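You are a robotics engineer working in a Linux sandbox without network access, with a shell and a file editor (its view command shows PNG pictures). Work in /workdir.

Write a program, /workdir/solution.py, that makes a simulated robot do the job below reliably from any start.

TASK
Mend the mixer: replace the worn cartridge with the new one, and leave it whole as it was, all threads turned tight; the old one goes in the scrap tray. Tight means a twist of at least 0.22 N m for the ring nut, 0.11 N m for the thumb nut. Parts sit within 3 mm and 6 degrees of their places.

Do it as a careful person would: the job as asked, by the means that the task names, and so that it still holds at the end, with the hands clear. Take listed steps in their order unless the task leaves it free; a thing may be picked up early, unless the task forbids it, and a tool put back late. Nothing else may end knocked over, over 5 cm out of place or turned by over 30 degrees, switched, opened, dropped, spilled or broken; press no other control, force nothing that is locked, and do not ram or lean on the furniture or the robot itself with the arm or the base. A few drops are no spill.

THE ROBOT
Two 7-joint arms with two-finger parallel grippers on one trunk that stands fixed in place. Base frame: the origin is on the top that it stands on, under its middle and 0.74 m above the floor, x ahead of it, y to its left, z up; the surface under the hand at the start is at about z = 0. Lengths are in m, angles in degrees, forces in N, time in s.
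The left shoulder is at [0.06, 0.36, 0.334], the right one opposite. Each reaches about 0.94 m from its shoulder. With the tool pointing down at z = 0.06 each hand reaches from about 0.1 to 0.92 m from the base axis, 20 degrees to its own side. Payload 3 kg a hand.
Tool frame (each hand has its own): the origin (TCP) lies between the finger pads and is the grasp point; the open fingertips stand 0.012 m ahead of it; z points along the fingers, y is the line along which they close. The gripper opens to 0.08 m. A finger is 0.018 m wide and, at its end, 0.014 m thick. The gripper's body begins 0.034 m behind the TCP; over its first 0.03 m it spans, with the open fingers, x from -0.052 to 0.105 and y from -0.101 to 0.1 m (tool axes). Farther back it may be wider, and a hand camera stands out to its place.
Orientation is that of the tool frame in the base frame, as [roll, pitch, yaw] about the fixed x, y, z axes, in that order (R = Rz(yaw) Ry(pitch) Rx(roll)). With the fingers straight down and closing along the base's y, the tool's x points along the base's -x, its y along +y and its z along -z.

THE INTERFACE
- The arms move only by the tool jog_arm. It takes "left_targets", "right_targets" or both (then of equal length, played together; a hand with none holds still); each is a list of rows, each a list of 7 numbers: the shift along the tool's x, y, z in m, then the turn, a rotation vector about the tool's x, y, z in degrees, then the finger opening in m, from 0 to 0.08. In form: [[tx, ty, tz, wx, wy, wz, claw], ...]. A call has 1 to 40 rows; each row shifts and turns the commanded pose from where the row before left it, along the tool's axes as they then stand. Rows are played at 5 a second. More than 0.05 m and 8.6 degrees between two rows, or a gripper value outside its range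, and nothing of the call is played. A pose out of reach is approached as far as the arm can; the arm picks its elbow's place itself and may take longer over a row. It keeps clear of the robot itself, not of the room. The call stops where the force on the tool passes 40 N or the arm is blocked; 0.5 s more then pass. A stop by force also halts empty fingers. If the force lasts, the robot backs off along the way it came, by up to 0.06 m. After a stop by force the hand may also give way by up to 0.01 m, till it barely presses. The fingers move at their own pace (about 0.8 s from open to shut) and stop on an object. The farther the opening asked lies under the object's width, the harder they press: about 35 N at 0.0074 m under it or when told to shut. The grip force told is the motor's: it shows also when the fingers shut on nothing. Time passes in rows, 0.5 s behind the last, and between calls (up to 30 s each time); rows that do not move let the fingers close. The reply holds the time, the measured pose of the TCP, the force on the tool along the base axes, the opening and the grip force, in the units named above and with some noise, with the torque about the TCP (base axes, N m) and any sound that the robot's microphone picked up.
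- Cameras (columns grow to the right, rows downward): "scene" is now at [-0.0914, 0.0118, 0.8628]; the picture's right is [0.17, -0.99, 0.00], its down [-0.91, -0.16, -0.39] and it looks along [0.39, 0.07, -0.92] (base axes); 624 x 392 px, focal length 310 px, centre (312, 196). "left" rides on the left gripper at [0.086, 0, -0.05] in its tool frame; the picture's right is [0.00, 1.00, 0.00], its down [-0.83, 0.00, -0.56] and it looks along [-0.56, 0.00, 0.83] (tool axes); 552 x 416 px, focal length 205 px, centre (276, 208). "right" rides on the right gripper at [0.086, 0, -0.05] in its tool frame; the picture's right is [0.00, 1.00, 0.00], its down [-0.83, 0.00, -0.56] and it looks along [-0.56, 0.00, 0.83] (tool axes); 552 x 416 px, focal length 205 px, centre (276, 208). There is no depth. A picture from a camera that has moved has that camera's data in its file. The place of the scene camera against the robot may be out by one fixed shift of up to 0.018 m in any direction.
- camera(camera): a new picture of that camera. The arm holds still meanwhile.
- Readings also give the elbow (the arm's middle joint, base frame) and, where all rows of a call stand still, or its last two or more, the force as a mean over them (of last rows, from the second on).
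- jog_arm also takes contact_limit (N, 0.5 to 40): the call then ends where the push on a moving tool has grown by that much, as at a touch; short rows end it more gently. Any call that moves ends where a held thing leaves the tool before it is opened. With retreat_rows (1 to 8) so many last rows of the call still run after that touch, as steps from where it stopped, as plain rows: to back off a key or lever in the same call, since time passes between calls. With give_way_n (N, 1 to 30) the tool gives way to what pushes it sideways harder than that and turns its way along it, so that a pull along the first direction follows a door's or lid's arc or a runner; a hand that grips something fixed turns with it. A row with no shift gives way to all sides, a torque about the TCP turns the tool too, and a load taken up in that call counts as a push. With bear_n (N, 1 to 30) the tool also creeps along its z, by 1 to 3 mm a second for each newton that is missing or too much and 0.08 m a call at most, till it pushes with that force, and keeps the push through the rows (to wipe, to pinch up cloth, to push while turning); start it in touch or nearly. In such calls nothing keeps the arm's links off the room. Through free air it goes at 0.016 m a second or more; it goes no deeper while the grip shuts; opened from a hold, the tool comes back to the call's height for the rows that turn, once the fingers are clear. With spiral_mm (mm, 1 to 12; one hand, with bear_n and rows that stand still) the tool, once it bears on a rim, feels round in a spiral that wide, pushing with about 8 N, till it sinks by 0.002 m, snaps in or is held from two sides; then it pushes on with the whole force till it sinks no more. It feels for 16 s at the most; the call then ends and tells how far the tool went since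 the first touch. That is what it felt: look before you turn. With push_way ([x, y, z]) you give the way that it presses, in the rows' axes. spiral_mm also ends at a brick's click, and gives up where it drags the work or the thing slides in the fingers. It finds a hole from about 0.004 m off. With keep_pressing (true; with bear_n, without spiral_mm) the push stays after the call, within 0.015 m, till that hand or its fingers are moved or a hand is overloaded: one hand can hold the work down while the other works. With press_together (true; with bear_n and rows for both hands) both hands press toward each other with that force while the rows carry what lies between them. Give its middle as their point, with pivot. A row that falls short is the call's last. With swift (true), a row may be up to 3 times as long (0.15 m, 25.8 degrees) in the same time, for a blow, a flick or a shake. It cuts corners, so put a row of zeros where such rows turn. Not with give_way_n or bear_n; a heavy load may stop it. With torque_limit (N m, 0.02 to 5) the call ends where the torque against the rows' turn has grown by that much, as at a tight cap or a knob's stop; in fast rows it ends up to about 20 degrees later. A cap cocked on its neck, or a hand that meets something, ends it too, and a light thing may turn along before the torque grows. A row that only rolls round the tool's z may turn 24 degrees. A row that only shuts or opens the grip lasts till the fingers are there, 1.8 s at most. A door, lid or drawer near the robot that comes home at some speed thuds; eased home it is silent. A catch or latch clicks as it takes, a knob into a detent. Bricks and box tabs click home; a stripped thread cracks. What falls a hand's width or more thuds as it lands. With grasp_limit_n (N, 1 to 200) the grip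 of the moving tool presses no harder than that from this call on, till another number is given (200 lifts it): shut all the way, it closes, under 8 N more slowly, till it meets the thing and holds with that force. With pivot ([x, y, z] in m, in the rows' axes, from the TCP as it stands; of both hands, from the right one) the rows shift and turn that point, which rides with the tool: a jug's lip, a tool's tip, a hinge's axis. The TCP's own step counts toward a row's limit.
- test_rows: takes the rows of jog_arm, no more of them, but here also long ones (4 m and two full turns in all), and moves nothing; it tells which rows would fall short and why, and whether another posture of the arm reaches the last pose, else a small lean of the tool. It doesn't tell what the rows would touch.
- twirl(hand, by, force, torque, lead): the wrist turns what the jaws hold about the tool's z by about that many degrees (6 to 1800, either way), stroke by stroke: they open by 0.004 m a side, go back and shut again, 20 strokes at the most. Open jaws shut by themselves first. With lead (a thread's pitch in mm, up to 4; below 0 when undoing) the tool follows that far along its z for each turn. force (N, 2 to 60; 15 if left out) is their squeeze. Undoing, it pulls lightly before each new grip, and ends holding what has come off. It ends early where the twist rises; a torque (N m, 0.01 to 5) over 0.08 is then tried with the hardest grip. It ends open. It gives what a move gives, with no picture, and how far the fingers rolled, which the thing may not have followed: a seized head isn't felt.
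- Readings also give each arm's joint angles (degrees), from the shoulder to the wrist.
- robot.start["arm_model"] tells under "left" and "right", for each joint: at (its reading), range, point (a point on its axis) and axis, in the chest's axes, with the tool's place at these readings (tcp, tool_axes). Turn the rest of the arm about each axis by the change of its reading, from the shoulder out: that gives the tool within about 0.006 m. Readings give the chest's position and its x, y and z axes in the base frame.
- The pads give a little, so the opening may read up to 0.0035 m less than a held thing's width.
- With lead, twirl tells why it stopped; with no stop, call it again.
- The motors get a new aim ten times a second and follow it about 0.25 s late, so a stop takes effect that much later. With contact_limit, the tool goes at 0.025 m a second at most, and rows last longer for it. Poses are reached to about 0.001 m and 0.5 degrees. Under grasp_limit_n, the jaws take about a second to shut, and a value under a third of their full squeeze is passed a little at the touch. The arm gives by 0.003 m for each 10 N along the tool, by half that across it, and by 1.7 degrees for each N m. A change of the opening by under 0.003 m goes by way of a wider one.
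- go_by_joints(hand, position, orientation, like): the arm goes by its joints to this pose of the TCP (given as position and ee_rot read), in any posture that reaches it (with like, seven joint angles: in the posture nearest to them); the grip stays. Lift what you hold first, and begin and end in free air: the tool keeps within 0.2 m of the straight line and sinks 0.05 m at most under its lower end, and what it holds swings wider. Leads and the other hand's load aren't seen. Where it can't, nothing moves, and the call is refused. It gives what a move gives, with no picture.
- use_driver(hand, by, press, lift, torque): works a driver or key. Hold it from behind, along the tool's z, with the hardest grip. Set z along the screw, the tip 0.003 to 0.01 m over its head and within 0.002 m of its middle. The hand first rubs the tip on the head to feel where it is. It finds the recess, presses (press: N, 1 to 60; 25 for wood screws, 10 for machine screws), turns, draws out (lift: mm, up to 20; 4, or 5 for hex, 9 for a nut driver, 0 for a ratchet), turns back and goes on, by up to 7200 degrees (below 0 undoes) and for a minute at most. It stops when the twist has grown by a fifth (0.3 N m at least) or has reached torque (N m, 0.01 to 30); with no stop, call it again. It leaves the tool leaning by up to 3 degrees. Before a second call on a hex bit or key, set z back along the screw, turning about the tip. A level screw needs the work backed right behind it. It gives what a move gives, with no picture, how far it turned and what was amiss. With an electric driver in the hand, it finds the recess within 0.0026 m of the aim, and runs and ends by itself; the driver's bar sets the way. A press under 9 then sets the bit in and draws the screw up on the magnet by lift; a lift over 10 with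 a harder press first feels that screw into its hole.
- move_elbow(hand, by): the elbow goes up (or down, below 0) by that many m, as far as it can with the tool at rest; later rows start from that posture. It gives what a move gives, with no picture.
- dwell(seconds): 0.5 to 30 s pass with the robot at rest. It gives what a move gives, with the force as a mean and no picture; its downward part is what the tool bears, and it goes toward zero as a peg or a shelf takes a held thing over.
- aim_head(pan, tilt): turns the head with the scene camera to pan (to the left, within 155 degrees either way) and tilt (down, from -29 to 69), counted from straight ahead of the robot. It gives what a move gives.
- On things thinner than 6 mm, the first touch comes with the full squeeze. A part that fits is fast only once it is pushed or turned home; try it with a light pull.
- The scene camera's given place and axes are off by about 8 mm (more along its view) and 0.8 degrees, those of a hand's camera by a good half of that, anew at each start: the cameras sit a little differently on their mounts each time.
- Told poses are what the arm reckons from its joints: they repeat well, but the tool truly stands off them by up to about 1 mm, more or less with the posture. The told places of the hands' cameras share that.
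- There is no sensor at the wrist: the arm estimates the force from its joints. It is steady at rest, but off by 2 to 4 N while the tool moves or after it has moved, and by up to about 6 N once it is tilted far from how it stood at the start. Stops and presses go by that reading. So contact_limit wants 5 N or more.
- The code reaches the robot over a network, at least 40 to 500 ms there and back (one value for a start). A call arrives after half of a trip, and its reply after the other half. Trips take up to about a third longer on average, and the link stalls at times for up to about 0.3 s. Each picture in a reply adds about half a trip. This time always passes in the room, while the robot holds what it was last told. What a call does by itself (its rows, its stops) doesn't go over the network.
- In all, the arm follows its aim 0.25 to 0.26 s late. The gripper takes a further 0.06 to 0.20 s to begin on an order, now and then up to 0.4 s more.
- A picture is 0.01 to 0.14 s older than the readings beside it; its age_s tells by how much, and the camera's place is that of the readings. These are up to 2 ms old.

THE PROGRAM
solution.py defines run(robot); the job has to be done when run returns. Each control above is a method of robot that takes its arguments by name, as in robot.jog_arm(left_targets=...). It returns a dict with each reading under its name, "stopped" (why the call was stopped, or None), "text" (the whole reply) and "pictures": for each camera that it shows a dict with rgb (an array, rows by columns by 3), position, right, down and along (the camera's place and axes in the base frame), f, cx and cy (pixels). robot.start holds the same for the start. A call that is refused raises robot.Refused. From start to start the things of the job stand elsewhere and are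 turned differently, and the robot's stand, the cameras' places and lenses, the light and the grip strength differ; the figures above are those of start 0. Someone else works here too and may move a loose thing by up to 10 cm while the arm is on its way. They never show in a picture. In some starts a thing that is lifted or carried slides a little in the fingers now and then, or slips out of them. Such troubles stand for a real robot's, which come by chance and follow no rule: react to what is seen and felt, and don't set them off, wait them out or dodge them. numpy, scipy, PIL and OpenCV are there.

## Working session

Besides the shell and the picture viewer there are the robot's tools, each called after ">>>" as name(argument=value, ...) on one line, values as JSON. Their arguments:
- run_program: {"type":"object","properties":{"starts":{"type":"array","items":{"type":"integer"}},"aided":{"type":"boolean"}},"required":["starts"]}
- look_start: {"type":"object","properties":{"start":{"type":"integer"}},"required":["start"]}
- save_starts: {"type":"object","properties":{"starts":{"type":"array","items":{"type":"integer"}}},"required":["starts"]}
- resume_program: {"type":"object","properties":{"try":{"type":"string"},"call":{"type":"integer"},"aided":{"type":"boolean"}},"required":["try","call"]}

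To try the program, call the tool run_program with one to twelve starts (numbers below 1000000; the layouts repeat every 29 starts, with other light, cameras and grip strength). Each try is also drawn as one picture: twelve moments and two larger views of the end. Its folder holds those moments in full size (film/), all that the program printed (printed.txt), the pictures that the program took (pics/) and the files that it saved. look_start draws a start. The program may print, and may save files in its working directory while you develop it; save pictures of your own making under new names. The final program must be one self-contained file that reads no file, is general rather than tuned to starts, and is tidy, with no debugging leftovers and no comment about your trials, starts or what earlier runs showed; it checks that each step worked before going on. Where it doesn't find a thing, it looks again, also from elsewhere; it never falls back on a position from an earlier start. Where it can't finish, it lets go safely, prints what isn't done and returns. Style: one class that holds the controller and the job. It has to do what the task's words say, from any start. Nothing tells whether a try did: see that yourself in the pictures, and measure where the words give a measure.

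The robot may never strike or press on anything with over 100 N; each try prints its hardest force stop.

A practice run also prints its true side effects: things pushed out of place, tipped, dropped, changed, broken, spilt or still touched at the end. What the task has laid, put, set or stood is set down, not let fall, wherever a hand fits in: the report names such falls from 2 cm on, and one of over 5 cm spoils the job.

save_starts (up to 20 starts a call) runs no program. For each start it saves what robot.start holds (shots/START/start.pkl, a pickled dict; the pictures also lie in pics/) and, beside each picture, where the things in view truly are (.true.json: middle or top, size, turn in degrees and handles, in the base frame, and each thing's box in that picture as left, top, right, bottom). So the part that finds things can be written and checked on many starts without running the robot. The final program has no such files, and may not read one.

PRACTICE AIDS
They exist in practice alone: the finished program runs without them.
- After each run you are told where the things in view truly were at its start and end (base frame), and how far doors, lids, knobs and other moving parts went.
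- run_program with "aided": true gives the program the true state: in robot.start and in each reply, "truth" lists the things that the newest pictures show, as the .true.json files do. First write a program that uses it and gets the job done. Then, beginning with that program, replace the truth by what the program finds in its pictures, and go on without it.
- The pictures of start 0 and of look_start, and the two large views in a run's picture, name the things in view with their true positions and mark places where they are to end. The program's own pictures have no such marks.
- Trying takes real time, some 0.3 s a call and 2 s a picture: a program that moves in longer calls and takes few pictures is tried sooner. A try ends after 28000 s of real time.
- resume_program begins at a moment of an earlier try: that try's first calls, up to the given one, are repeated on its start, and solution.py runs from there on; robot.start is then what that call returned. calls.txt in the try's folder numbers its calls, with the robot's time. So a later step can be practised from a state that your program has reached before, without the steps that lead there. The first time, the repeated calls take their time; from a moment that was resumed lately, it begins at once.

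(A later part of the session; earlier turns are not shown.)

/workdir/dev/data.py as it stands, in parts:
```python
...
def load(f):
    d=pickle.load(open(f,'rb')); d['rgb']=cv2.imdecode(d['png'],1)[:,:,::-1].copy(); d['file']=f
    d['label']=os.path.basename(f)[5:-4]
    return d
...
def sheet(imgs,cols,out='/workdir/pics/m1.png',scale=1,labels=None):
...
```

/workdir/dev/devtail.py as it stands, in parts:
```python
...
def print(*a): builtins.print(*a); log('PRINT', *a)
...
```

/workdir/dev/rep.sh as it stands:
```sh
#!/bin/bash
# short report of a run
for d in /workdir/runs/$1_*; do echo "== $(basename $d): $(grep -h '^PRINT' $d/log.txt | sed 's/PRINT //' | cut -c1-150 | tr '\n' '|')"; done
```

>>> run_program(starts=[5,23,16,19,21,25,3,28,20,1,6,24], aided=true)

```text
start 5: the program ran to its end; ended at 878 s after 362 calls; force stops 0; side effects: none; picture: runs/036_start5/film.png
truly, at the start (base frame, m): new cartridge middle [0.337, 0.073, 0.04], turned 30.0 degrees; dome cover middle [0.372, 0.18, 0.123], turned -90.0 degrees; mixer handle middle [0.339, 0.18, 0.156], turned -90.0 degrees; thumb nut middle [0.372, 0.18, 0.174], turned -90.0 degrees; scrap top [0.247, -0.104, 0.004], turned -68.0 degrees; leaflet middle [0.6, 0.193, 0.133], turned -92.0 degrees
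truly, at the end (base frame, m): new cartridge middle [0.372, 0.18, 0.133], turned -41.0 degrees; dome cover middle [0.372, 0.18, 0.123], turned -90.0 degrees; mixer handle middle [0.339, 0.18, 0.156], turned -89.0 degrees; thumb nut middle [0.372, 0.18, 0.174], turned -54.0 degrees; worn cartridge middle [0.264, -0.1, 0.044], turned -90.0 degrees; scrap top [0.247, -0.104, 0.004], turned -68.0 degrees; leaflet middle [0.6, 0.193, 0.133], turned -92.0 degrees
The mixer is mended.
t 877.6 pictures 41 lowest elbow (0.5208, 0.0231, -0.095) cpu 29

start 23: the program ran to its end; ended at 670 s after 297 calls; force stops 0; side effects: none; picture: runs/036_start23/film.png
truly, at the start (base frame, m): new cartridge middle [0.194, 0.011, 0.04], turned -60.0 degrees; dome cover middle [0.372, 0.18, 0.123], turned -90.0 degrees; mixer handle middle [0.339, 0.18, 0.156], turned -90.0 degrees; thumb nut middle [0.372, 0.18, 0.174], turned -90.0 degrees; scrap top [0.414, -0.09, 0.004], turned -89.0 degrees; scrap tray middle [0.414, -0.09, 0.014], turned -89.0 degrees; leaflet middle [0.589, 0.333, 0.133], turned -81.0 degrees
truly, at the end (base frame, m): new cartridge middle [0.372, 0.18, 0.134], turned -60.0 degrees; dome cover middle [0.69, 0.011, 0.024], turned -88.0 degrees; mixer handle middle [0.333, 0.03, 0.013], turned 90.0 degrees; thumb nut middle [0.51, -0.27, 0.009], turned -89.0 degrees; worn cartridge middle [0.416, -0.089, 0.044], turned -90.0 degrees; scrap top [0.414, -0.09, 0.004], turned -89.0 degrees; leaflet middle [0.589, 0.333, 0.133], turned -81.0 degrees
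Trouble: the dome cover slipped out of the fingers.
Trouble: the ring nut slipped out of the fingers.
Trouble: the hand finds no way there.
Trouble: the hand finds no way there.
Trouble: the hand finds no way there.
Trouble: the hand finds no way there.
Trouble: the hand finds no way there.
Giving up: 6 attempts failed. Not done: fit the ring nut; fit the dome cover; fit the handle; fit the thumb nut; leave the worn cartridge in the tray.
Trouble: the hand finds no way there.
t 670.0 pictures 45 lowest elbow (0.4832, 0.0931, -0.0711) cpu 47

start 16: the program ran to its end; ended at 968 s after 361 calls; force stops 1, the hardest at 40 N; side effects: none; picture: runs/036_start16/film.png
truly, at the start (base frame, m): new cartridge middle [0.17, 0.009, 0.04], turned -126.0 degrees; dome cover middle [0.322, 0.13, 0.123], turned -90.0 degrees; mixer handle middle [0.289, 0.13, 0.156], turned -90.0 degrees; thumb nut middle [0.322, 0.13, 0.174], turned -90.0 degrees; scrap top [0.379, -0.012, 0.004], turned 89.0 degrees; leaflet middle [0.599, 0.026, 0.133], turned -96.0 degrees
truly, at the end (base frame, m): dome cover middle [0.322, 0.13, 0.123], turned -120.0 degrees; mixer handle middle [0.289, 0.13, 0.156], turned -90.0 degrees; thumb nut middle [0.322, 0.13, 0.174], turned -90.0 degrees; worn cartridge middle [0.382, -0.009, 0.044], turned -60.0 degrees; scrap top [0.379, -0.012, 0.004], turned 89.0 degrees; scrap tray middle [0.379, -0.012, 0.014], turned 89.0 degrees; leaflet middle [0.599, 0.026, 0.133], turned -96.0 degrees
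The mixer is mended.
t 968.0 pictures 42 lowest elbow (0.5369, -0.028, -0.1197) cpu 31

start 19: the program ran to its end; ended at 907 s after 368 calls; force stops 0; side effects: none; picture: runs/036_start19/film.png
truly, at the start (base frame, m): new cartridge middle [0.249, 0.033, 0.04], turned -144.0 degrees; dome cover middle [0.272, 0.18, 0.123], turned -90.0 degrees; mixer handle middle [0.239, 0.18, 0.156], turned -90.0 degrees; thumb nut middle [0.272, 0.18, 0.174], turned -90.0 degrees; scrap top [0.208, -0.109, 0.004], turned -120.0 degrees; leaflet middle [0.472, 0.297, 0.133], turned -95.0 degrees
truly, at the end (base frame, m): dome cover middle [0.272, 0.18, 0.123], turned -89.0 degrees; mixer handle middle [0.239, 0.18, 0.156], turned -90.0 degrees; thumb nut middle [0.272, 0.18, 0.174], turned -62.0 degrees; worn cartridge middle [0.197, -0.114, 0.044], turned -60.0 degrees; scrap top [0.208, -0.109, 0.004], turned -120.0 degrees; leaflet middle [0.472, 0.297, 0.133], turned -95.0 degrees; scrap tray middle [0.208, -0.109, 0.014], turned -120.0 degrees
The mixer is mended.
t 907.1 pictures 43 lowest elbow (0.53, -0.0463, -0.1209) cpu 33

start 21: the program ran to its end; ended at 921 s after 405 calls; force stops 0; side effects: none; picture: runs/036_start21/film.png
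truly, at the start (base frame, m): new cartridge middle [0.355, 0.004, 0.04], turned -77.0 degrees; dome cover middle [0.372, 0.13, 0.123], turned -90.0 degrees; mixer handle middle [0.339, 0.13, 0.156], turned -90.0 degrees; thumb nut middle [0.372, 0.13, 0.174], turned -90.0 degrees; scrap top [0.244, -0.15, 0.004], turned -77.0 degrees; leaflet middle [0.572, 0.165, 0.133], turned -85.0 degrees
truly, at the end (base frame, m): new cartridge middle [0.372, 0.13, 0.133], turned -138.0 degrees; dome cover middle [0.372, 0.13, 0.123], turned -81.0 degrees; mixer handle middle [0.339, 0.13, 0.156], turned -90.0 degrees; thumb nut middle [0.372, 0.13, 0.174], turned -139.0 degrees; worn cartridge middle [0.335, -0.129, 0.013], turned 0.0 degrees; scrap top [0.244, -0.15, 0.004], turned -77.0 degrees; leaflet middle [0.572, 0.165, 0.133], turned -85.0 degrees
Trouble: the worn cartridge slipped out of the fingers.
Trouble: the hand finds no way there.
Trouble: the hand finds no way there.
Trouble: the hand finds no way there.
Trouble: the hand finds no way there.
Trouble: the hand finds no way there.
Trouble: the hand finds no way there.
Giving up: 6 attempts failed. Not done: leave the worn cartridge in the tray.
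t 921.2 pictures 53 lowest elbow (0.5439, 0.302, -0.2939) cpu 38

start 25: the program ran to its end; ended at 1119 s after 398 calls; force stops 0; side effects: none; picture: runs/036_start25/film.png
truly, at the start (base frame, m): new cartridge middle [0.355, 0.268, 0.04], turned -151.0 degrees; dome cover middle [0.272, 0.23, 0.123], turned -90.0 degrees; mixer handle middle [0.239, 0.23, 0.156], turned -90.0 degrees; thumb nut middle [0.272, 0.23, 0.174], turned -90.0 degrees; scrap top [0.242, 0.018, 0.004], turned -119.0 degrees; leaflet middle [0.529, 0.222, 0.133], turned -98.0 degrees
truly, at the end (base frame, m): new cartridge middle [0.272, 0.23, 0.133], turned 19.0 degrees; dome cover middle [0.272, 0.23, 0.123], turned -99.0 degrees; mixer handle middle [0.239, 0.23, 0.156], turned -90.0 degrees; thumb nut middle [0.272, 0.23, 0.174], turned -59.0 degrees; worn cartridge middle [0.244, 0.019, 0.044], turned -90.0 degrees; scrap top [0.242, 0.018, 0.004], turned -119.0 degrees; leaflet middle [0.529, 0.222, 0.133], turned -98.0 degrees; scrap tray middle [0.242, 0.018, 0.014], turned -119.0 degrees
The mixer is mended.
t 1118.3 pictures 41 lowest elbow (0.4599, 0.0829, -0.0601) cpu 29

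start 3: the program ran to its end; ended at 1037 s after 390 calls; force stops 0; side effects: none; picture: runs/036_start3/film.png
truly, at the start (base frame, m): new cartridge middle [0.423, 0.04, 0.04], turned -84.0 degrees; dome cover middle [0.322, 0.18, 0.123], turned -90.0 degrees; mixer handle middle [0.289, 0.18, 0.156], turned -90.0 degrees; thumb nut middle [0.322, 0.18, 0.174], turned -90.0 degrees; scrap top [0.345, -0.16, 0.004], turned -65.0 degrees; leaflet middle [0.553, 0.307, 0.133], turned -102.0 degrees
truly, at the end (base frame, m): new cartridge middle [0.322, 0.18, 0.133], turned -109.0 degrees; dome cover middle [0.322, 0.18, 0.123], turned -91.0 degrees; mixer handle middle [0.289, 0.18, 0.156], turned -90.0 degrees; thumb nut middle [0.322, 0.18, 0.174], turned -29.0 degrees; worn cartridge middle [0.348, -0.16, 0.044], turned -89.0 degrees; scrap top [0.345, -0.16, 0.004], turned -65.0 degrees; leaflet middle [0.553, 0.307, 0.133], turned -102.0 degrees
The mixer is mended.
t 1036.5 pictures 41 lowest elbow (0.4879, 0.1248, -0.08) cpu 30

start 28: the program ran to its end; ended at 951 s after 379 calls; force stops 0; side effects: none; picture: runs/036_start28/film.png
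truly, at the start (base frame, m): new cartridge middle [0.423, 0.073, 0.04], turned -20.0 degrees; dome cover middle [0.372, 0.18, 0.123], turned -90.0 degrees; mixer handle middle [0.339, 0.18, 0.156], turned -90.0 degrees; thumb nut middle [0.372, 0.18, 0.174], turned -90.0 degrees; scrap top [0.274, -0.047, 0.004], turned -152.0 degrees; leaflet middle [0.561, 0.175, 0.133], turned -92.0 degrees; scrap tray middle [0.274, -0.047, 0.014], turned -152.0 degrees
truly, at the end (base frame, m): new cartridge middle [0.372, 0.18, 0.133], turned -11.0 degrees; dome cover middle [0.372, 0.18, 0.123], turned -91.0 degrees; mixer handle middle [0.339, 0.18, 0.156], turned -90.0 degrees; thumb nut middle [0.372, 0.18, 0.174], turned -91.0 degrees; worn cartridge middle [0.278, -0.047, 0.044], turned -90.0 degrees; scrap top [0.274, -0.047, 0.004], turned -152.0 degrees; leaflet middle [0.561, 0.175, 0.133], turned -92.0 degrees; scrap tray middle [0.274, -0.047, 0.014], turned -152.0 degrees
The mixer is mended.
t 950.8 pictures 42 lowest elbow (0.4812, 0.0351, -0.0702) cpu 29

start 20: the program ran to its end; ended at 1005 s after 374 calls; force stops 0; side effects: none; picture: runs/036_start20/film.png
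truly, at the start (base frame, m): new cartridge middle [0.112, 0.021, 0.04], turned -38.0 degrees; dome cover middle [0.322, 0.18, 0.123], turned -90.0 degrees; mixer handle middle [0.289, 0.18, 0.156], turned -90.0 degrees; thumb nut middle [0.322, 0.18, 0.174], turned -90.0 degrees; scrap top [0.308, -0.191, 0.004], turned -56.0 degrees; leaflet middle [0.551, 0.172, 0.133], turned -104.0 degrees
truly, at the end (base frame, m): dome cover middle [0.322, 0.18, 0.123], turned -76.0 degrees; mixer handle middle [0.289, 0.18, 0.156], turned -89.0 degrees; thumb nut middle [0.322, 0.18, 0.174], turned -28.0 degrees; worn cartridge middle [0.329, -0.162, 0.044], turned 1.0 degrees; scrap top [0.308, -0.191, 0.004], turned -56.0 degrees; leaflet middle [0.551, 0.172, 0.133], turned -104.0 degrees
The mixer is mended.
t 1004.7 pictures 44 lowest elbow (0.5069, -0.0282, -0.0969) cpu 30

start 1: the program ran to its end; ended at 885 s after 378 calls; force stops 0; side effects: none; picture: runs/036_start1/film.png
truly, at the start (base frame, m): new cartridge middle [0.315, 0.185, 0.04], turned 5.0 degrees; dome cover middle [0.372, 0.08, 0.123], turned -90.0 degrees; mixer handle middle [0.339, 0.08, 0.156], turned -90.0 degrees; thumb nut middle [0.372, 0.08, 0.174], turned -90.0 degrees; scrap top [0.407, -0.203, 0.004], turned 179.0 degrees; leaflet middle [0.538, 0.189, 0.133], turned -83.0 degrees; scrap tray middle [0.407, -0.203, 0.014], turned 179.0 degrees
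truly, at the end (base frame, m): new cartridge middle [0.372, 0.08, 0.133], turned -64.0 degrees; dome cover middle [0.372, 0.08, 0.123], turned -79.0 degrees; mixer handle middle [0.339, 0.08, 0.156], turned -90.0 degrees; thumb nut middle [0.372, 0.08, 0.174], turned -102.0 degrees; worn cartridge middle [0.409, -0.201, 0.044], turned -90.0 degrees; scrap top [0.407, -0.203, 0.004], turned 179.0 degrees; leaflet middle [0.569, 0.191, 0.133], turned -75.0 degrees; scrap tray middle [0.407, -0.203, 0.014], turned 179.0 degrees
Trouble: the thumb nut is no longer where it was.
The mixer is mended.
t 885.2 pictures 45 lowest elbow (0.5239, 0.058, -0.0939) cpu 32

start 6: the program ran to its end; ended at 1104 s after 491 calls; force stops 0; side effects: none; picture: runs/036_start6/film.png
truly, at the start (base frame, m): new cartridge middle [0.285, 0.158, 0.04], turned -177.0 degrees; dome cover middle [0.372, 0.08, 0.123], turned -90.0 degrees; mixer handle middle [0.339, 0.08, 0.156], turned -90.0 degrees; thumb nut middle [0.372, 0.08, 0.174], turned -90.0 degrees; scrap top [0.251, -0.168, 0.004], turned -99.0 degrees; leaflet middle [0.645, 0.169, 0.133], turned -93.0 degrees
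truly, at the end (base frame, m): new cartridge middle [0.372, 0.08, 0.133], turned 92.0 degrees; dome cover middle [0.372, 0.08, 0.123], turned -90.0 degrees; mixer handle middle [0.339, 0.08, 0.156], turned -91.0 degrees; thumb nut middle [0.372, 0.08, 0.174], turned -50.0 degrees; worn cartridge middle [0.255, -0.177, 0.044], turned -60.0 degrees; scrap top [0.251, -0.168, 0.004], turned -99.0 degrees; leaflet middle [0.645, 0.169, 0.133], turned -93.0 degrees; scrap tray middle [0.251, -0.168, 0.014], turned -99.0 degrees
Trouble: the worn cartridge is nowhere to be seen.
The mixer is mended.
t 1103.5 pictures 71 lowest elbow (0.4619, 0.2891, -0.165) cpu 60

start 24: the program ran to its end; ended at 877 s after 365 calls; force stops 0; side effects: none; picture: runs/036_start24/film.png
truly, at the start (base frame, m): new cartridge middle [0.306, 0.14, 0.04], turned -77.0 degrees; dome cover middle [0.322, 0.03, 0.123], turned -90.0 degrees; mixer handle middle [0.289, 0.03, 0.156], turned -90.0 degrees; thumb nut middle [0.322, 0.03, 0.174], turned -90.0 degrees; scrap top [0.326, -0.185, 0.004], turned -49.0 degrees; leaflet middle [0.584, 0.023, 0.133], turned -92.0 degrees
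truly, at the end (base frame, m): dome cover middle [0.322, 0.03, 0.123], turned -60.0 degrees; mixer handle middle [0.289, 0.03, 0.156], turned -91.0 degrees; thumb nut middle [0.322, 0.03, 0.174], turned -85.0 degrees; worn cartridge middle [0.342, -0.174, 0.044], turned -90.0 degrees; scrap top [0.326, -0.185, 0.004], turned -49.0 degrees; leaflet middle [0.584, 0.023, 0.133], turned -92.0 degrees; scrap tray middle [0.326, -0.185, 0.014], turned -49.0 degrees
The mixer is mended.
t 877.1 pictures 42 lowest elbow (0.438, 0.0498, -0.0501) cpu 30
```

```bash
/workdir/dev/rep.sh 036
```

```text
== 036_start1: Trouble: the thumb nut is no longer where it was.|The mixer is mended.|t 885.2 pictures 45 lowest elbow (0.5239, 0.058, -0.0939) cpu 32|
== 036_start16: The mixer is mended.|t 968.0 pictures 42 lowest elbow (0.5369, -0.028, -0.1197) cpu 31|
== 036_start19: The mixer is mended.|t 907.1 pictures 43 lowest elbow (0.53, -0.0463, -0.1209) cpu 33|
== 036_start20: The mixer is mended.|t 1004.7 pictures 44 lowest elbow (0.5069, -0.0282, -0.0969) cpu 30|
== 036_start21: Trouble: the worn cartridge slipped out of the fingers.|Trouble: the hand finds no way there.|Trouble: the hand finds no way there.|Trouble: the hand finds no way there.|Trouble: the hand finds no way there.|Trouble: the hand finds no way there.|Trouble: the hand finds no way there.|Giving up: 6 attempts failed. Not done: leave the worn cartridge in the tray.|t 921.2 pictures 53 lowest elbow (0.5439, 0.302, -0.2939) cpu 38|
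== 036_start23: Trouble: the dome cover slipped out of the fingers.|Trouble: the ring nut slipped out of the fingers.|Trouble: the hand finds no way there.|Trouble: the hand finds no way there.|Trouble: the hand finds no way there.|Trouble: the hand finds no way there.|Trouble: the hand finds no way there.|Giving up: 6 attempts failed. Not done: fit the ring nut; fit the dome cover; fit the handle; fit the thumb nut; leave the worn cartridge in the tray.|Trouble: the hand finds no way there.|t 670.0 pictures 45 lowest elbow (0.4832, 0.0931, -0.0711) cpu 47|
== 036_start24: The mixer is mended.|t 877.1 pictures 42 lowest elbow (0.438, 0.0498, -0.0501) cpu 30|
== 036_start25: The mixer is mended.|t 1118.3 pictures 41 lowest elbow (0.4599, 0.0829, -0.0601) cpu 29|
== 036_start28: The mixer is mended.|t 950.8 pictures 42 lowest elbow (0.4812, 0.0351, -0.0702) cpu 29|
== 036_start3: The mixer is mended.|t 1036.5 pictures 41 lowest elbow (0.4879, 0.1248, -0.08) cpu 30|
== 036_start5: The mixer is mended.|t 877.6 pictures 41 lowest elbow (0.5208, 0.0231, -0.095) cpu 29|
== 036_start6: Trouble: the worn cartridge is nowhere to be seen.|The mixer is mended.|t 1103.5 pictures 71 lowest elbow (0.4619, 0.2891, -0.165) cpu 60|
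```

```bash
cd /workdir/runs; grep -n "PRINT" 036_start23/log.txt | head -3; awk '/^remove dome/,0' 036_start23/log.txt | grep -v "refresh view -> False" | cut -c1-220 | head -60; echo ......; awk '/^install ring/,0' 036_start23/log.txt | grep -v "refresh view -> False"| cut -c1-220 | head -60
```

```text
60:PRINT Trouble: the dome cover slipped out of the fingers.
163:PRINT Trouble: the ring nut slipped out of the fingers.
198:PRINT Trouble: the hand finds no way there.
remove dome cover t=227.2
  take_off dome cover t=227.2
    > jog_arm {'contact_limit': 8} t=245.4 [ 0.3712  0.1791  0.14   -0.1     0.1   ] F=[0.3, -0.5, 2.0] gap=0.0668    
    = feel_down 0.1405 8 -> -0.0005  cpu 0.0
    > jog_arm {} t=250.8 [ 0.3721  0.1791  0.1407 -0.1002  0.1   ] F=[1.0, 0.2, 0.1] gap=0.0465   pop 
    = take_off -> None  cpu 0.1
  set_down t=254.9
    = spots 0 -> [468: [ 0.57   -0.18    0.0366  0.      0.    ] [ 0.57   -0.36    0.0366  0.      0.    ]]  cpu 0.6
    > dwell {'seconds': 2} t=261.3 [ 0.4283  0.0759  0.1772 -0.0997  0.1   ] F=[1.8, 0.4, -1.0] gap=0.0    
PRINT Trouble: the dome cover slipped out of the fingers.
remove dome cover t=263.0
  locate dome cover t=263.0
    picture 13 at [ 0.429  0.074  0.22  -0.1    0.   ]
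    = candidates dome cover view [0.4293 0.0746 0.0302] 0.1600 -> [13: (0.27 lean 90 [0.3327 0.1542 0.0242]) (0.27 lean 90 [0.3392 0.151  0.0242])]  cpu 1.4
    examine dome cover lean 90 [0.3327 0.1542 0.0242] t=266.3
      picture 14 at [ 0.34   0.173  0.183 -0.001 -0.1  ]
      picture 15 at [  0.339   0.174   0.224 120.      0.   ]
      = candidates dome cover view [0.3395 0.1732 0.0242] 0.0300 -> [12: (0.22 lean 90 [0.3058 0.1382 0.0365]) (0.19 lean 90 [0.3058 0.1421 0.0365])]  cpu 0.2
      = candidates dome cover view [0.3395 0.1732 0.0242] 0.0300 -> [12: (0.20 lean 90 [0.3239 0.1625 0.0365]) (0.20 lean 90 [0.3244 0.1627 0.0365])]  cpu 0.2
      = examine -> False ERR [-351.4  159.8    0.2] tilt 90/90 cpu 1.3
    picture 16 at [  0.43    0.075   0.241 179.9    -0.3  ]
    = candidates dome cover view [0.4293 0.0746 0.0302] 0.2000 -> [13: (0.31 lean 90 [0.4186 0.1839 0.0365]) (0.30 lean 90 [0.4245 0.1439 0.0365])]  cpu 1.6
    examine dome cover lean 90 [0.4186 0.1839 0.0365] t=288.6
      picture 17 at [  0.42    0.164   0.182 179.9     0.   ]
      picture 18 at [  0.42    0.164   0.224 240.      0.1  ]
      = candidates dome cover view [0.4199 0.1638 0.0365] 0.0300 -> [12: (0.27 lean 90 [0.4421 0.1757 0.0365]) (0.26 lean 90 [0.4071 0.1781 0.0242])]  cpu 0.2
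      = candidates dome cover view [0.4199 0.1638 0.0365] 0.0300 -> [12: (0.31 lean 90 [0.4392 0.1874 0.0365]) (0.29 lean 90 [0.4116 0.1669 0.0365])]  cpu 0.2
      = examine -> True ERR [-278.3  171.8   15.2] tilt 90/90 cpu 1.4
    = locate -> None ERR [-278.3  171.8   15.2] tilt 90/90 cpu 6.0
  = remove -> None  cpu 6.0
remove ring nut t=300.4
  take_off ring nut t=300.4
    > jog_arm {'contact_limit': 8} t=315.3 [0.372  0.1791 0.1396 0.2993 0.2   ] F=[1.6, 0.6, 1.5] gap=0.0595    
    = feel_down 0.1402 8 -> -0.0006  cpu 0.0
    > twirl {'by': -840, 'force': 30, 'lead': -1.5} t=385.0 [  0.3723   0.1799   0.1439 120.2031  -0.3   ] F=[0.4, 0.8, -0.1] gap=0.0606 -840.0   
    > twirl {'by': -840, 'force': 30, 'lead': -1.5} t=411.4 [  0.3721   0.1803   0.1465 280.1005   0.3   ] F=[0.9, 0.0, -1.8] gap=0.0398 -340.0   it has come off its thread and is still held
    = take_off -> None  cpu 0.1
  set_down t=416.1
    = spots 0 -> [456: [  0.57    -0.18     0.0289 180.       0.    ] [  0.57    -0.36     0.0289 180.       0.    ]]  cpu 0.5
    picture 19 at [  0.57   -0.181   0.074 180.299  -0.2  ]
    > jog_arm {'contact_limit': 5} t=429.5 [  0.5703  -0.1808   0.0291 180.201    0.2   ] F=[0.4, 0.0, 0.1] gap=0.0398  TRUE rel [ -0.3  -0.2 -17.1] tilt 0 yaw -90.0  stopped in row 7 (right hand): TOUCH
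    = feel_down 0.0289 5 0.0100 -> 0.0002  cpu 0.0
    picture 20 at [  0.57   -0.179   0.074 180.3    -0.1  ]
        refine (0.51 lean 0 [ 0.5694 -0.1815  0.    ]) moved [-0.9 -0.8  0. ] turn 0.0
    = recheck ring nut view -> True ERR [-0.6 -0.5  0.1] tilt 0/0 cpu 0.0
    = set_down -> None  cpu 1.4
  = remove -> None  cpu 1.5
remove worn cartridge t=435.3
  locate scrap tray t=435.3
    picture 21 at [  0.415  -0.09    0.22  180.199   0.1  ]
        refine (0.72 lean 0 [ 0.4164 -0.0896  0.    ]) moved [1.2 0.7 0. ] turn -0.4
    = recheck scrap tray view -> True ERR [ 2.4  0.4 10.2] tilt None/0 cpu 0.0
    = locate -> None ERR [ 2.4  0.4 10.2] tilt None/0 cpu 0.3
  take_off worn cartridge t=442.0
    > jog_arm {'contact_limit': 8} t=457.9 [0.372  0.1793 0.1502 0.     0.    ] F=[0.7, 0.4, 1.0] gap=0.0338    
    = feel_down 0.1500 8 -> 0.0002  cpu 0.0
    = take_off -> None  cpu 0.1
  set_down t=463.8
    = spots 0 -> [1172: [ 0.4164 -0.0896  0.0619  0.      0.    ] [ 0.4164 -0.0896  0.0619 30.      0.    ]]  cpu 0.5
    picture 22 at [ 0.417 -0.09   0.108 -0.     0.1  ]
......
install ring nut t=522.9
  locate ring nut t=522.9
    picture 28 at [ 0.57  -0.181  0.22   0.2    0.2  ]
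        refine (0.43 lean 0 [ 0.5696 -0.1818  0.    ]) moved [ 0.2 -0.3  0. ] turn 0.0
    = recheck ring nut view -> True ERR [-0.4 -0.8  0.1] tilt 0/0 cpu 0.0
    = locate -> None ERR [-0.4 -0.8  0.1] tilt 0/0 cpu 0.2
  pick ring nut t=529.5
    = grips ring nut -> [75: [2: [ 0.5696 -0.1818  0.028   0.      0.    ] None] [2: [  0.5696  -0.1818   0.028  -10.       0.    ] None]]  cpu 0.1
    picture 29 at [ 0.57  -0.182  0.073  0.2   -0.1  ]
        refine (0.49 lean 0 [ 0.5698 -0.1815  0.    ]) moved [0.2 0.3 0. ] turn 0.0
    = recheck ring nut view 1 -> True ERR [-0.2 -0.5  0.1] tilt 0/0 cpu 0.0
    > jog_arm {'contact_limit': 8} t=540.4 [ 0.57   -0.1824  0.0271  0.2002 -0.1   ] F=[1.2, 0.1, 1.3] gap=0.0603    
    = feel_down 0.0280 8 -> -0.0009  cpu 0.0
    = pick -> None  cpu 0.3
  put_on ring nut t=546.7
    > dwell {'seconds': 2} t=555.7 [ 0.3733  0.1802  0.2114 -0.5     0.    ] F=[1.7, 1.5, 0.3] gap=0.0    
PRINT Trouble: the ring nut slipped out of the fingers.
install ring nut t=557.3
  locate ring nut t=557.3
    picture 30 at [ 0.373  0.18   0.224  0.1   -0.   ]
    = candidates ring nut view [0.3733 0.1802 0.0234] 0.1600 -> [13: (0.05 lean 7 [0.3691 0.1792 0.1045]) (0.01 lean 90 [0.4505 0.1537 0.0203])]  cpu 0.6
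    picture 31 at [  0.373   0.18    0.24  180.     -0.   ]
    = candidates ring nut view [0.3733 0.1802 0.0234] 0.2000 -> [13: (0.05 lean 9 [0.3801 0.1783 0.111 ]) (0.00 lean 90 [0.2963 0.2071 0.0203])]  cpu 0.7
    picture 32 at [ 0.373  0.18   0.3   90.     0.1  ]
    = candidates ring nut view [0.3733 0.1802 0.0234] 0.2800 -> [13: (0.06 lean 7 [0.3721 0.175  0.1097]) (0.01 lean 90 [0.3994 0.2291 0.0326])]  cpu 0.8
    picture 33 at [  0.373   0.18    0.3   240.      0.1  ]
    = candidates ring nut view [0.3733 0.1802 0.0234] 0.2800 -> [13: (0.06 lean 8 [0.3756 0.1816 0.1106]) (0.01 lean 90 [0.3362 0.1794 0.0203])]  cpu 0.9
    picture 34 at [ 0.45  0.15  0.3   0.1  -0.  ]
    = candidates ring nut view [0.45 0.15 0.02] 0.2400 -> [11: (0.03 lean 5 [0.3714 0.1785 0.1061]) (0.00 lean 90 [0.3451 0.1583 0.0203])]  cpu 0.6
    picture 35 at [ 0.2   0.15  0.3   0.1  -0.  ]
    = candidates ring nut view [0.2  0.15 0.02] 0.2400 -> [13: (0.06 lean 7 [0.3691 0.1825 0.1033]) (0.00 lean 90 [0.4152 0.2191 0.0203])]  cpu 0.7
    picture 36 at [ 0.398  0.298  0.3   -0.4    0.   ]
    = candidates ring nut view [0.45 0.4  0.02] 0.2400 -> [13: (0.07 lean 5 [0.3713 0.1823 0.1053]) (0.00 lean 90 [0.4059 0.1647 0.0326])]  cpu 0.8
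    picture 37 at [  0.247   0.337   0.3   150.101  -0.2  ]
    = candidates ring nut view [0.2  0.4  0.02] 0.2400 -> [0: ]  cpu 0.5
    picture 38 at [ 0.45 -0.15  0.3  -0.1   0.1 ]
    = candidates ring nut view [ 0.45 -0.15  0.02] 0.2400 -> [4: (0.01 lean 90 [ 0.4157 -0.0612  0.0243]) (0.01 lean 90 [ 0.4376 -0.09    0.0243])]  cpu 0.5
    picture 39 at [ 0.271 -0.043  0.3   -0.2   -0.1  ]
    = candidates ring nut view [ 0.2  -0.15  0.02] 0.2400 -> [12: (0.01 lean 90 [ 0.4421 -0.099   0.0243]) (0.01 lean 90 [ 0.4453 -0.1008  0.0243])]  cpu 0.6
    picture 40 at [ 0.451 -0.45   0.3   -0.102  0.5  ]
    = candidates ring nut view [ 0.45 -0.45  0.02] 0.2400 -> [0: ]  cpu 0.5
    picture 41 at [ 0.38  -0.565  0.3    0.1    0.   ]
    = candidates ring nut view [ 0.2  -0.45  0.02] 0.2400 -> [0: ]  cpu 0.3
    picture 42 at [  0.45   0.15   0.3  179.8   -0.1 ]
    = candidates ring nut view [0.45 0.15 0.02] 0.2400 -> [3: (0.01 lean 7 [0.3665 0.1841 0.1027]) (0.00 lean 90 [0.2146 0.1937 0.0203])]  cpu 0.6
    picture 43 at [  0.2    0.15   0.3  179.8    0.  ]
    = candidates ring nut view [0.2  0.15 0.02] 0.2400 -> [0: ]  cpu 0.4
    picture 44 at [  0.398   0.298   0.3   179.9     0.   ]
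    = candidates ring nut view [0.45 0.4  0.02] 0.2400 -> [5: (0.04 lean 7 [0.3656 0.1761 0.1013]) (0.00 lean 90 [0.3254 0.1765 0.0203])]  cpu 0.6
    picture 45 at [  0.246   0.338   0.3   150.2     0.2  ]
    = candidates ring nut view [0.2  0.4  0.02] 0.2400 -> [0: ]  cpu 0.5
PRINT Trouble: the hand finds no way there.
install ring nut t=663.1
  locate ring nut t=663.1
PRINT Trouble: the hand finds no way there.
install ring nut t=664.2
  locate ring nut t=664.2
PRINT Trouble: the hand finds no way there.
install ring nut t=665.4
  locate ring nut t=665.4
```

```bash
cd /workdir/runs; awk '/^remove worn/,/^install new/' 036_start21/log.txt | grep -v "refresh view -> False" | cut -c1-200 | head -40; echo ......; awk '/^scrap/,0' 036_start21/log.txt | grep -v "refresh view -> False"| cut -c1-200 | head -14; echo; echo 16; grep -n -B6 -A5 "passed\|40 N" 036_start16/log.txt | cut -c1-260
```

```text
remove worn cartridge t=380.5
  locate scrap tray t=380.5
    picture 18 at [  0.31   -0.074   0.22  120.     -0.3  ]
        refine (0.70 lean 0 [ 0.2476 -0.1496  0.    ]) moved [ 0.2 -3.9  0. ] turn 0.2
    = recheck scrap tray view -> True ERR [ 3.6  0.4 10.2] tilt None/0 cpu 0.0
    = locate -> None ERR [ 3.6  0.4 10.2] tilt None/0 cpu 0.2
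  take_off worn cartridge t=383.7
    > jog_arm {'contact_limit': 8} t=394.9 [ 0.3724  0.1301  0.1499  0.1    -0.    ] F=[-0.4, 0.5, -0.1] gap=0.0339    
    = feel_down 0.1500 8 -> -0.0001  cpu 0.0
    = take_off -> None  cpu 0.0
  set_down t=400.4
    = spots 0 -> [1049: [ 0.2476 -0.1496  0.0631 30.     15.    ] [ 0.2736 -0.1284  0.062  30.      0.    ]]  cpu 0.5
    > dwell {'seconds': 2} t=406.5 [ 0.3156  0.0021  0.1421 13.576   6.9   ] F=[0.0, 1.0, -0.3] gap=0.0    
PRINT Trouble: the worn cartridge slipped out of the fingers.
remove worn cartridge t=407.7
  locate worn cartridge t=407.7
    picture 19 at [0.315 0.002 0.22  0.1   0.1  ]
    = candidates worn cartridge view [0.3156 0.002  0.0465] 0.1600 -> [13: (0.28 lean 90 [ 0.3375 -0.0891  0.0123]) (0.26 lean 90 [ 0.3363 -0.0891  0.0123])]  cpu 0.7
    examine worn cartridge lean 90 [ 0.3375 -0.0891  0.0123] t=409.9
      picture 20 at [ 0.349 -0.114  0.11  -0.4    0.1  ]
      picture 21 at [  0.35   -0.114   0.11  120.001   0.1  ]
      = candidates worn cartridge view [ 0.3357 -0.1255  0.0123] 0.0300 -> [12: (0.25 lean 90 [ 0.336  -0.0902  0.0123]) (0.17 lean 90 [ 0.3382 -0.0851  0.0123])]  cpu 0.2
      = candidates worn cartridge view [ 0.3357 -0.1255  0.0123] 0.0300 -> [12: (0.40 lean 90 [ 0.3357 -0.0905  0.0123]) (0.22 lean 90 [ 0.3404 -0.0929  0.0123])]  cpu 0.2
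      = examine -> True ERR [ 0.9 -0.5 -1.1] tilt 90/91 cpu 2.1
    = locate -> None ERR [ 0.9 -0.5 -1.1] tilt 90/91 cpu 3.0
  = remove -> None  cpu 3.0
install new cartridge t=423.7
......
scrap t=869.5
  locate scrap tray t=869.5
    picture 42 at [ 0.312 -0.076  0.22  -0.3    0.   ]
        refine (0.46 lean 0 [ 0.2448 -0.1478  0.    ]) moved [-2.8  1.8  0. ] turn 0.2
    = recheck scrap tray view -> True ERR [ 0.8  2.2 10.2] tilt None/0 cpu 0.0
    = locate -> None ERR [ 0.8  2.2 10.2] tilt None/0 cpu 0.2
  locate worn cartridge t=873.1
    picture 43 at [ 0.35  -0.115  0.219 -0.2    0.   ]
        refine (0.31 lean 91 [ 0.3367 -0.0901  0.0126]) moved [0.8 0.1 0. ] turn 0.0
    = recheck worn cartridge view -> True ERR [ 1.7 -0.4 -1.1] tilt 90/91 cpu 0.0
    = locate -> None ERR [ 1.7 -0.4 -1.1] tilt 90/91 cpu 0.7
  pick worn cartridge t=877.5
    = grips worn cartridge -> [0: ]  cpu 0.0
PRINT Trouble: the hand finds no way there.

16
29-  set_down t=179.7
30-    = spots 0 -> [195: [  0.51    -0.33     0.0155 180.       0.    ] [  0.51    -0.33     0.0155 150.       0.    ]]  cpu 0.5
31-    picture 10 at [  0.51  -0.33   0.06 180.2   -0.2 ]
32-    = refresh view -> False  cpu 0.0
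33-    > jog_arm {'contact_limit': 5} t=191.5 [  0.5109  -0.3295   0.0122 180.2     -0.2   ] F=[-1.3, -0.2, 2.6] gap=0.0244  TRUE rel [-0.9  0.5 -3.2] tilt 1 yaw -87.0  stopped in row 9 (right hand): TOUCH
34-    = feel_down 0.0155 5 0.0100 -> -0.0033  cpu 0.0
35:    > jog_arm {} t=192.7 [  0.5108  -0.3296   0.0122 180.2     -0.2   ] F=[-1.5, 0.0, 2.8] gap=0.0444    stopped in row 1 (right hand): the force on the tool passed its limit at 40 N (the readings are from after the stop)
36-    picture 11 at [  0.51  -0.33   0.06 180.2   -0.2 ]
37-        refine (0.55 lean 0 [ 0.5097 -0.3289  0.    ]) moved [-1.2  0.6  0. ] turn 0.0
38-    = recheck thumb nut view -> True ERR [-0.3  0.1 -0.9] tilt 0/0 cpu 0.0
39-    = set_down -> None  cpu 0.9
40-  = remove -> None  cpu 1.0
```

```bash
cd /workdir/dev; cat > t_tmp.py <<'E'
from data import *
ims=[];lab=[]
for n in (30,31,32,34,38,42):
    d=load(glob.glob(f'/workdir/runs/036_start23/v{n:03d}*')[0]); ims.append(d['rgb']); lab.append(n); print(n,[(t['name'],t.get('centre'),t.get('tilt')) for t in d['truth'] if 'ring' in t['name'] or 'dome' in t['name']])
sheet(ims,3,labels=lab)
E
python t_tmp.py
```

```text
30 [('ring nut', [0.754, -0.252, 0.012], 0), ('dome cover', [0.69, 0.011, 0.024], 90)]
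31 [('dome cover', [0.69, 0.011, 0.024], 90)]
32 [('dome cover', [0.69, 0.011, 0.024], 90)]
34 [('ring nut', [0.754, -0.252, 0.012], 0), ('dome cover', [0.69, 0.011, 0.024], 90)]
38 [('ring nut', [0.754, -0.252, 0.012], 0), ('dome cover', [0.69, 0.011, 0.024], 90)]
42 [('dome cover', [0.69, 0.011, 0.024], 90)]
```

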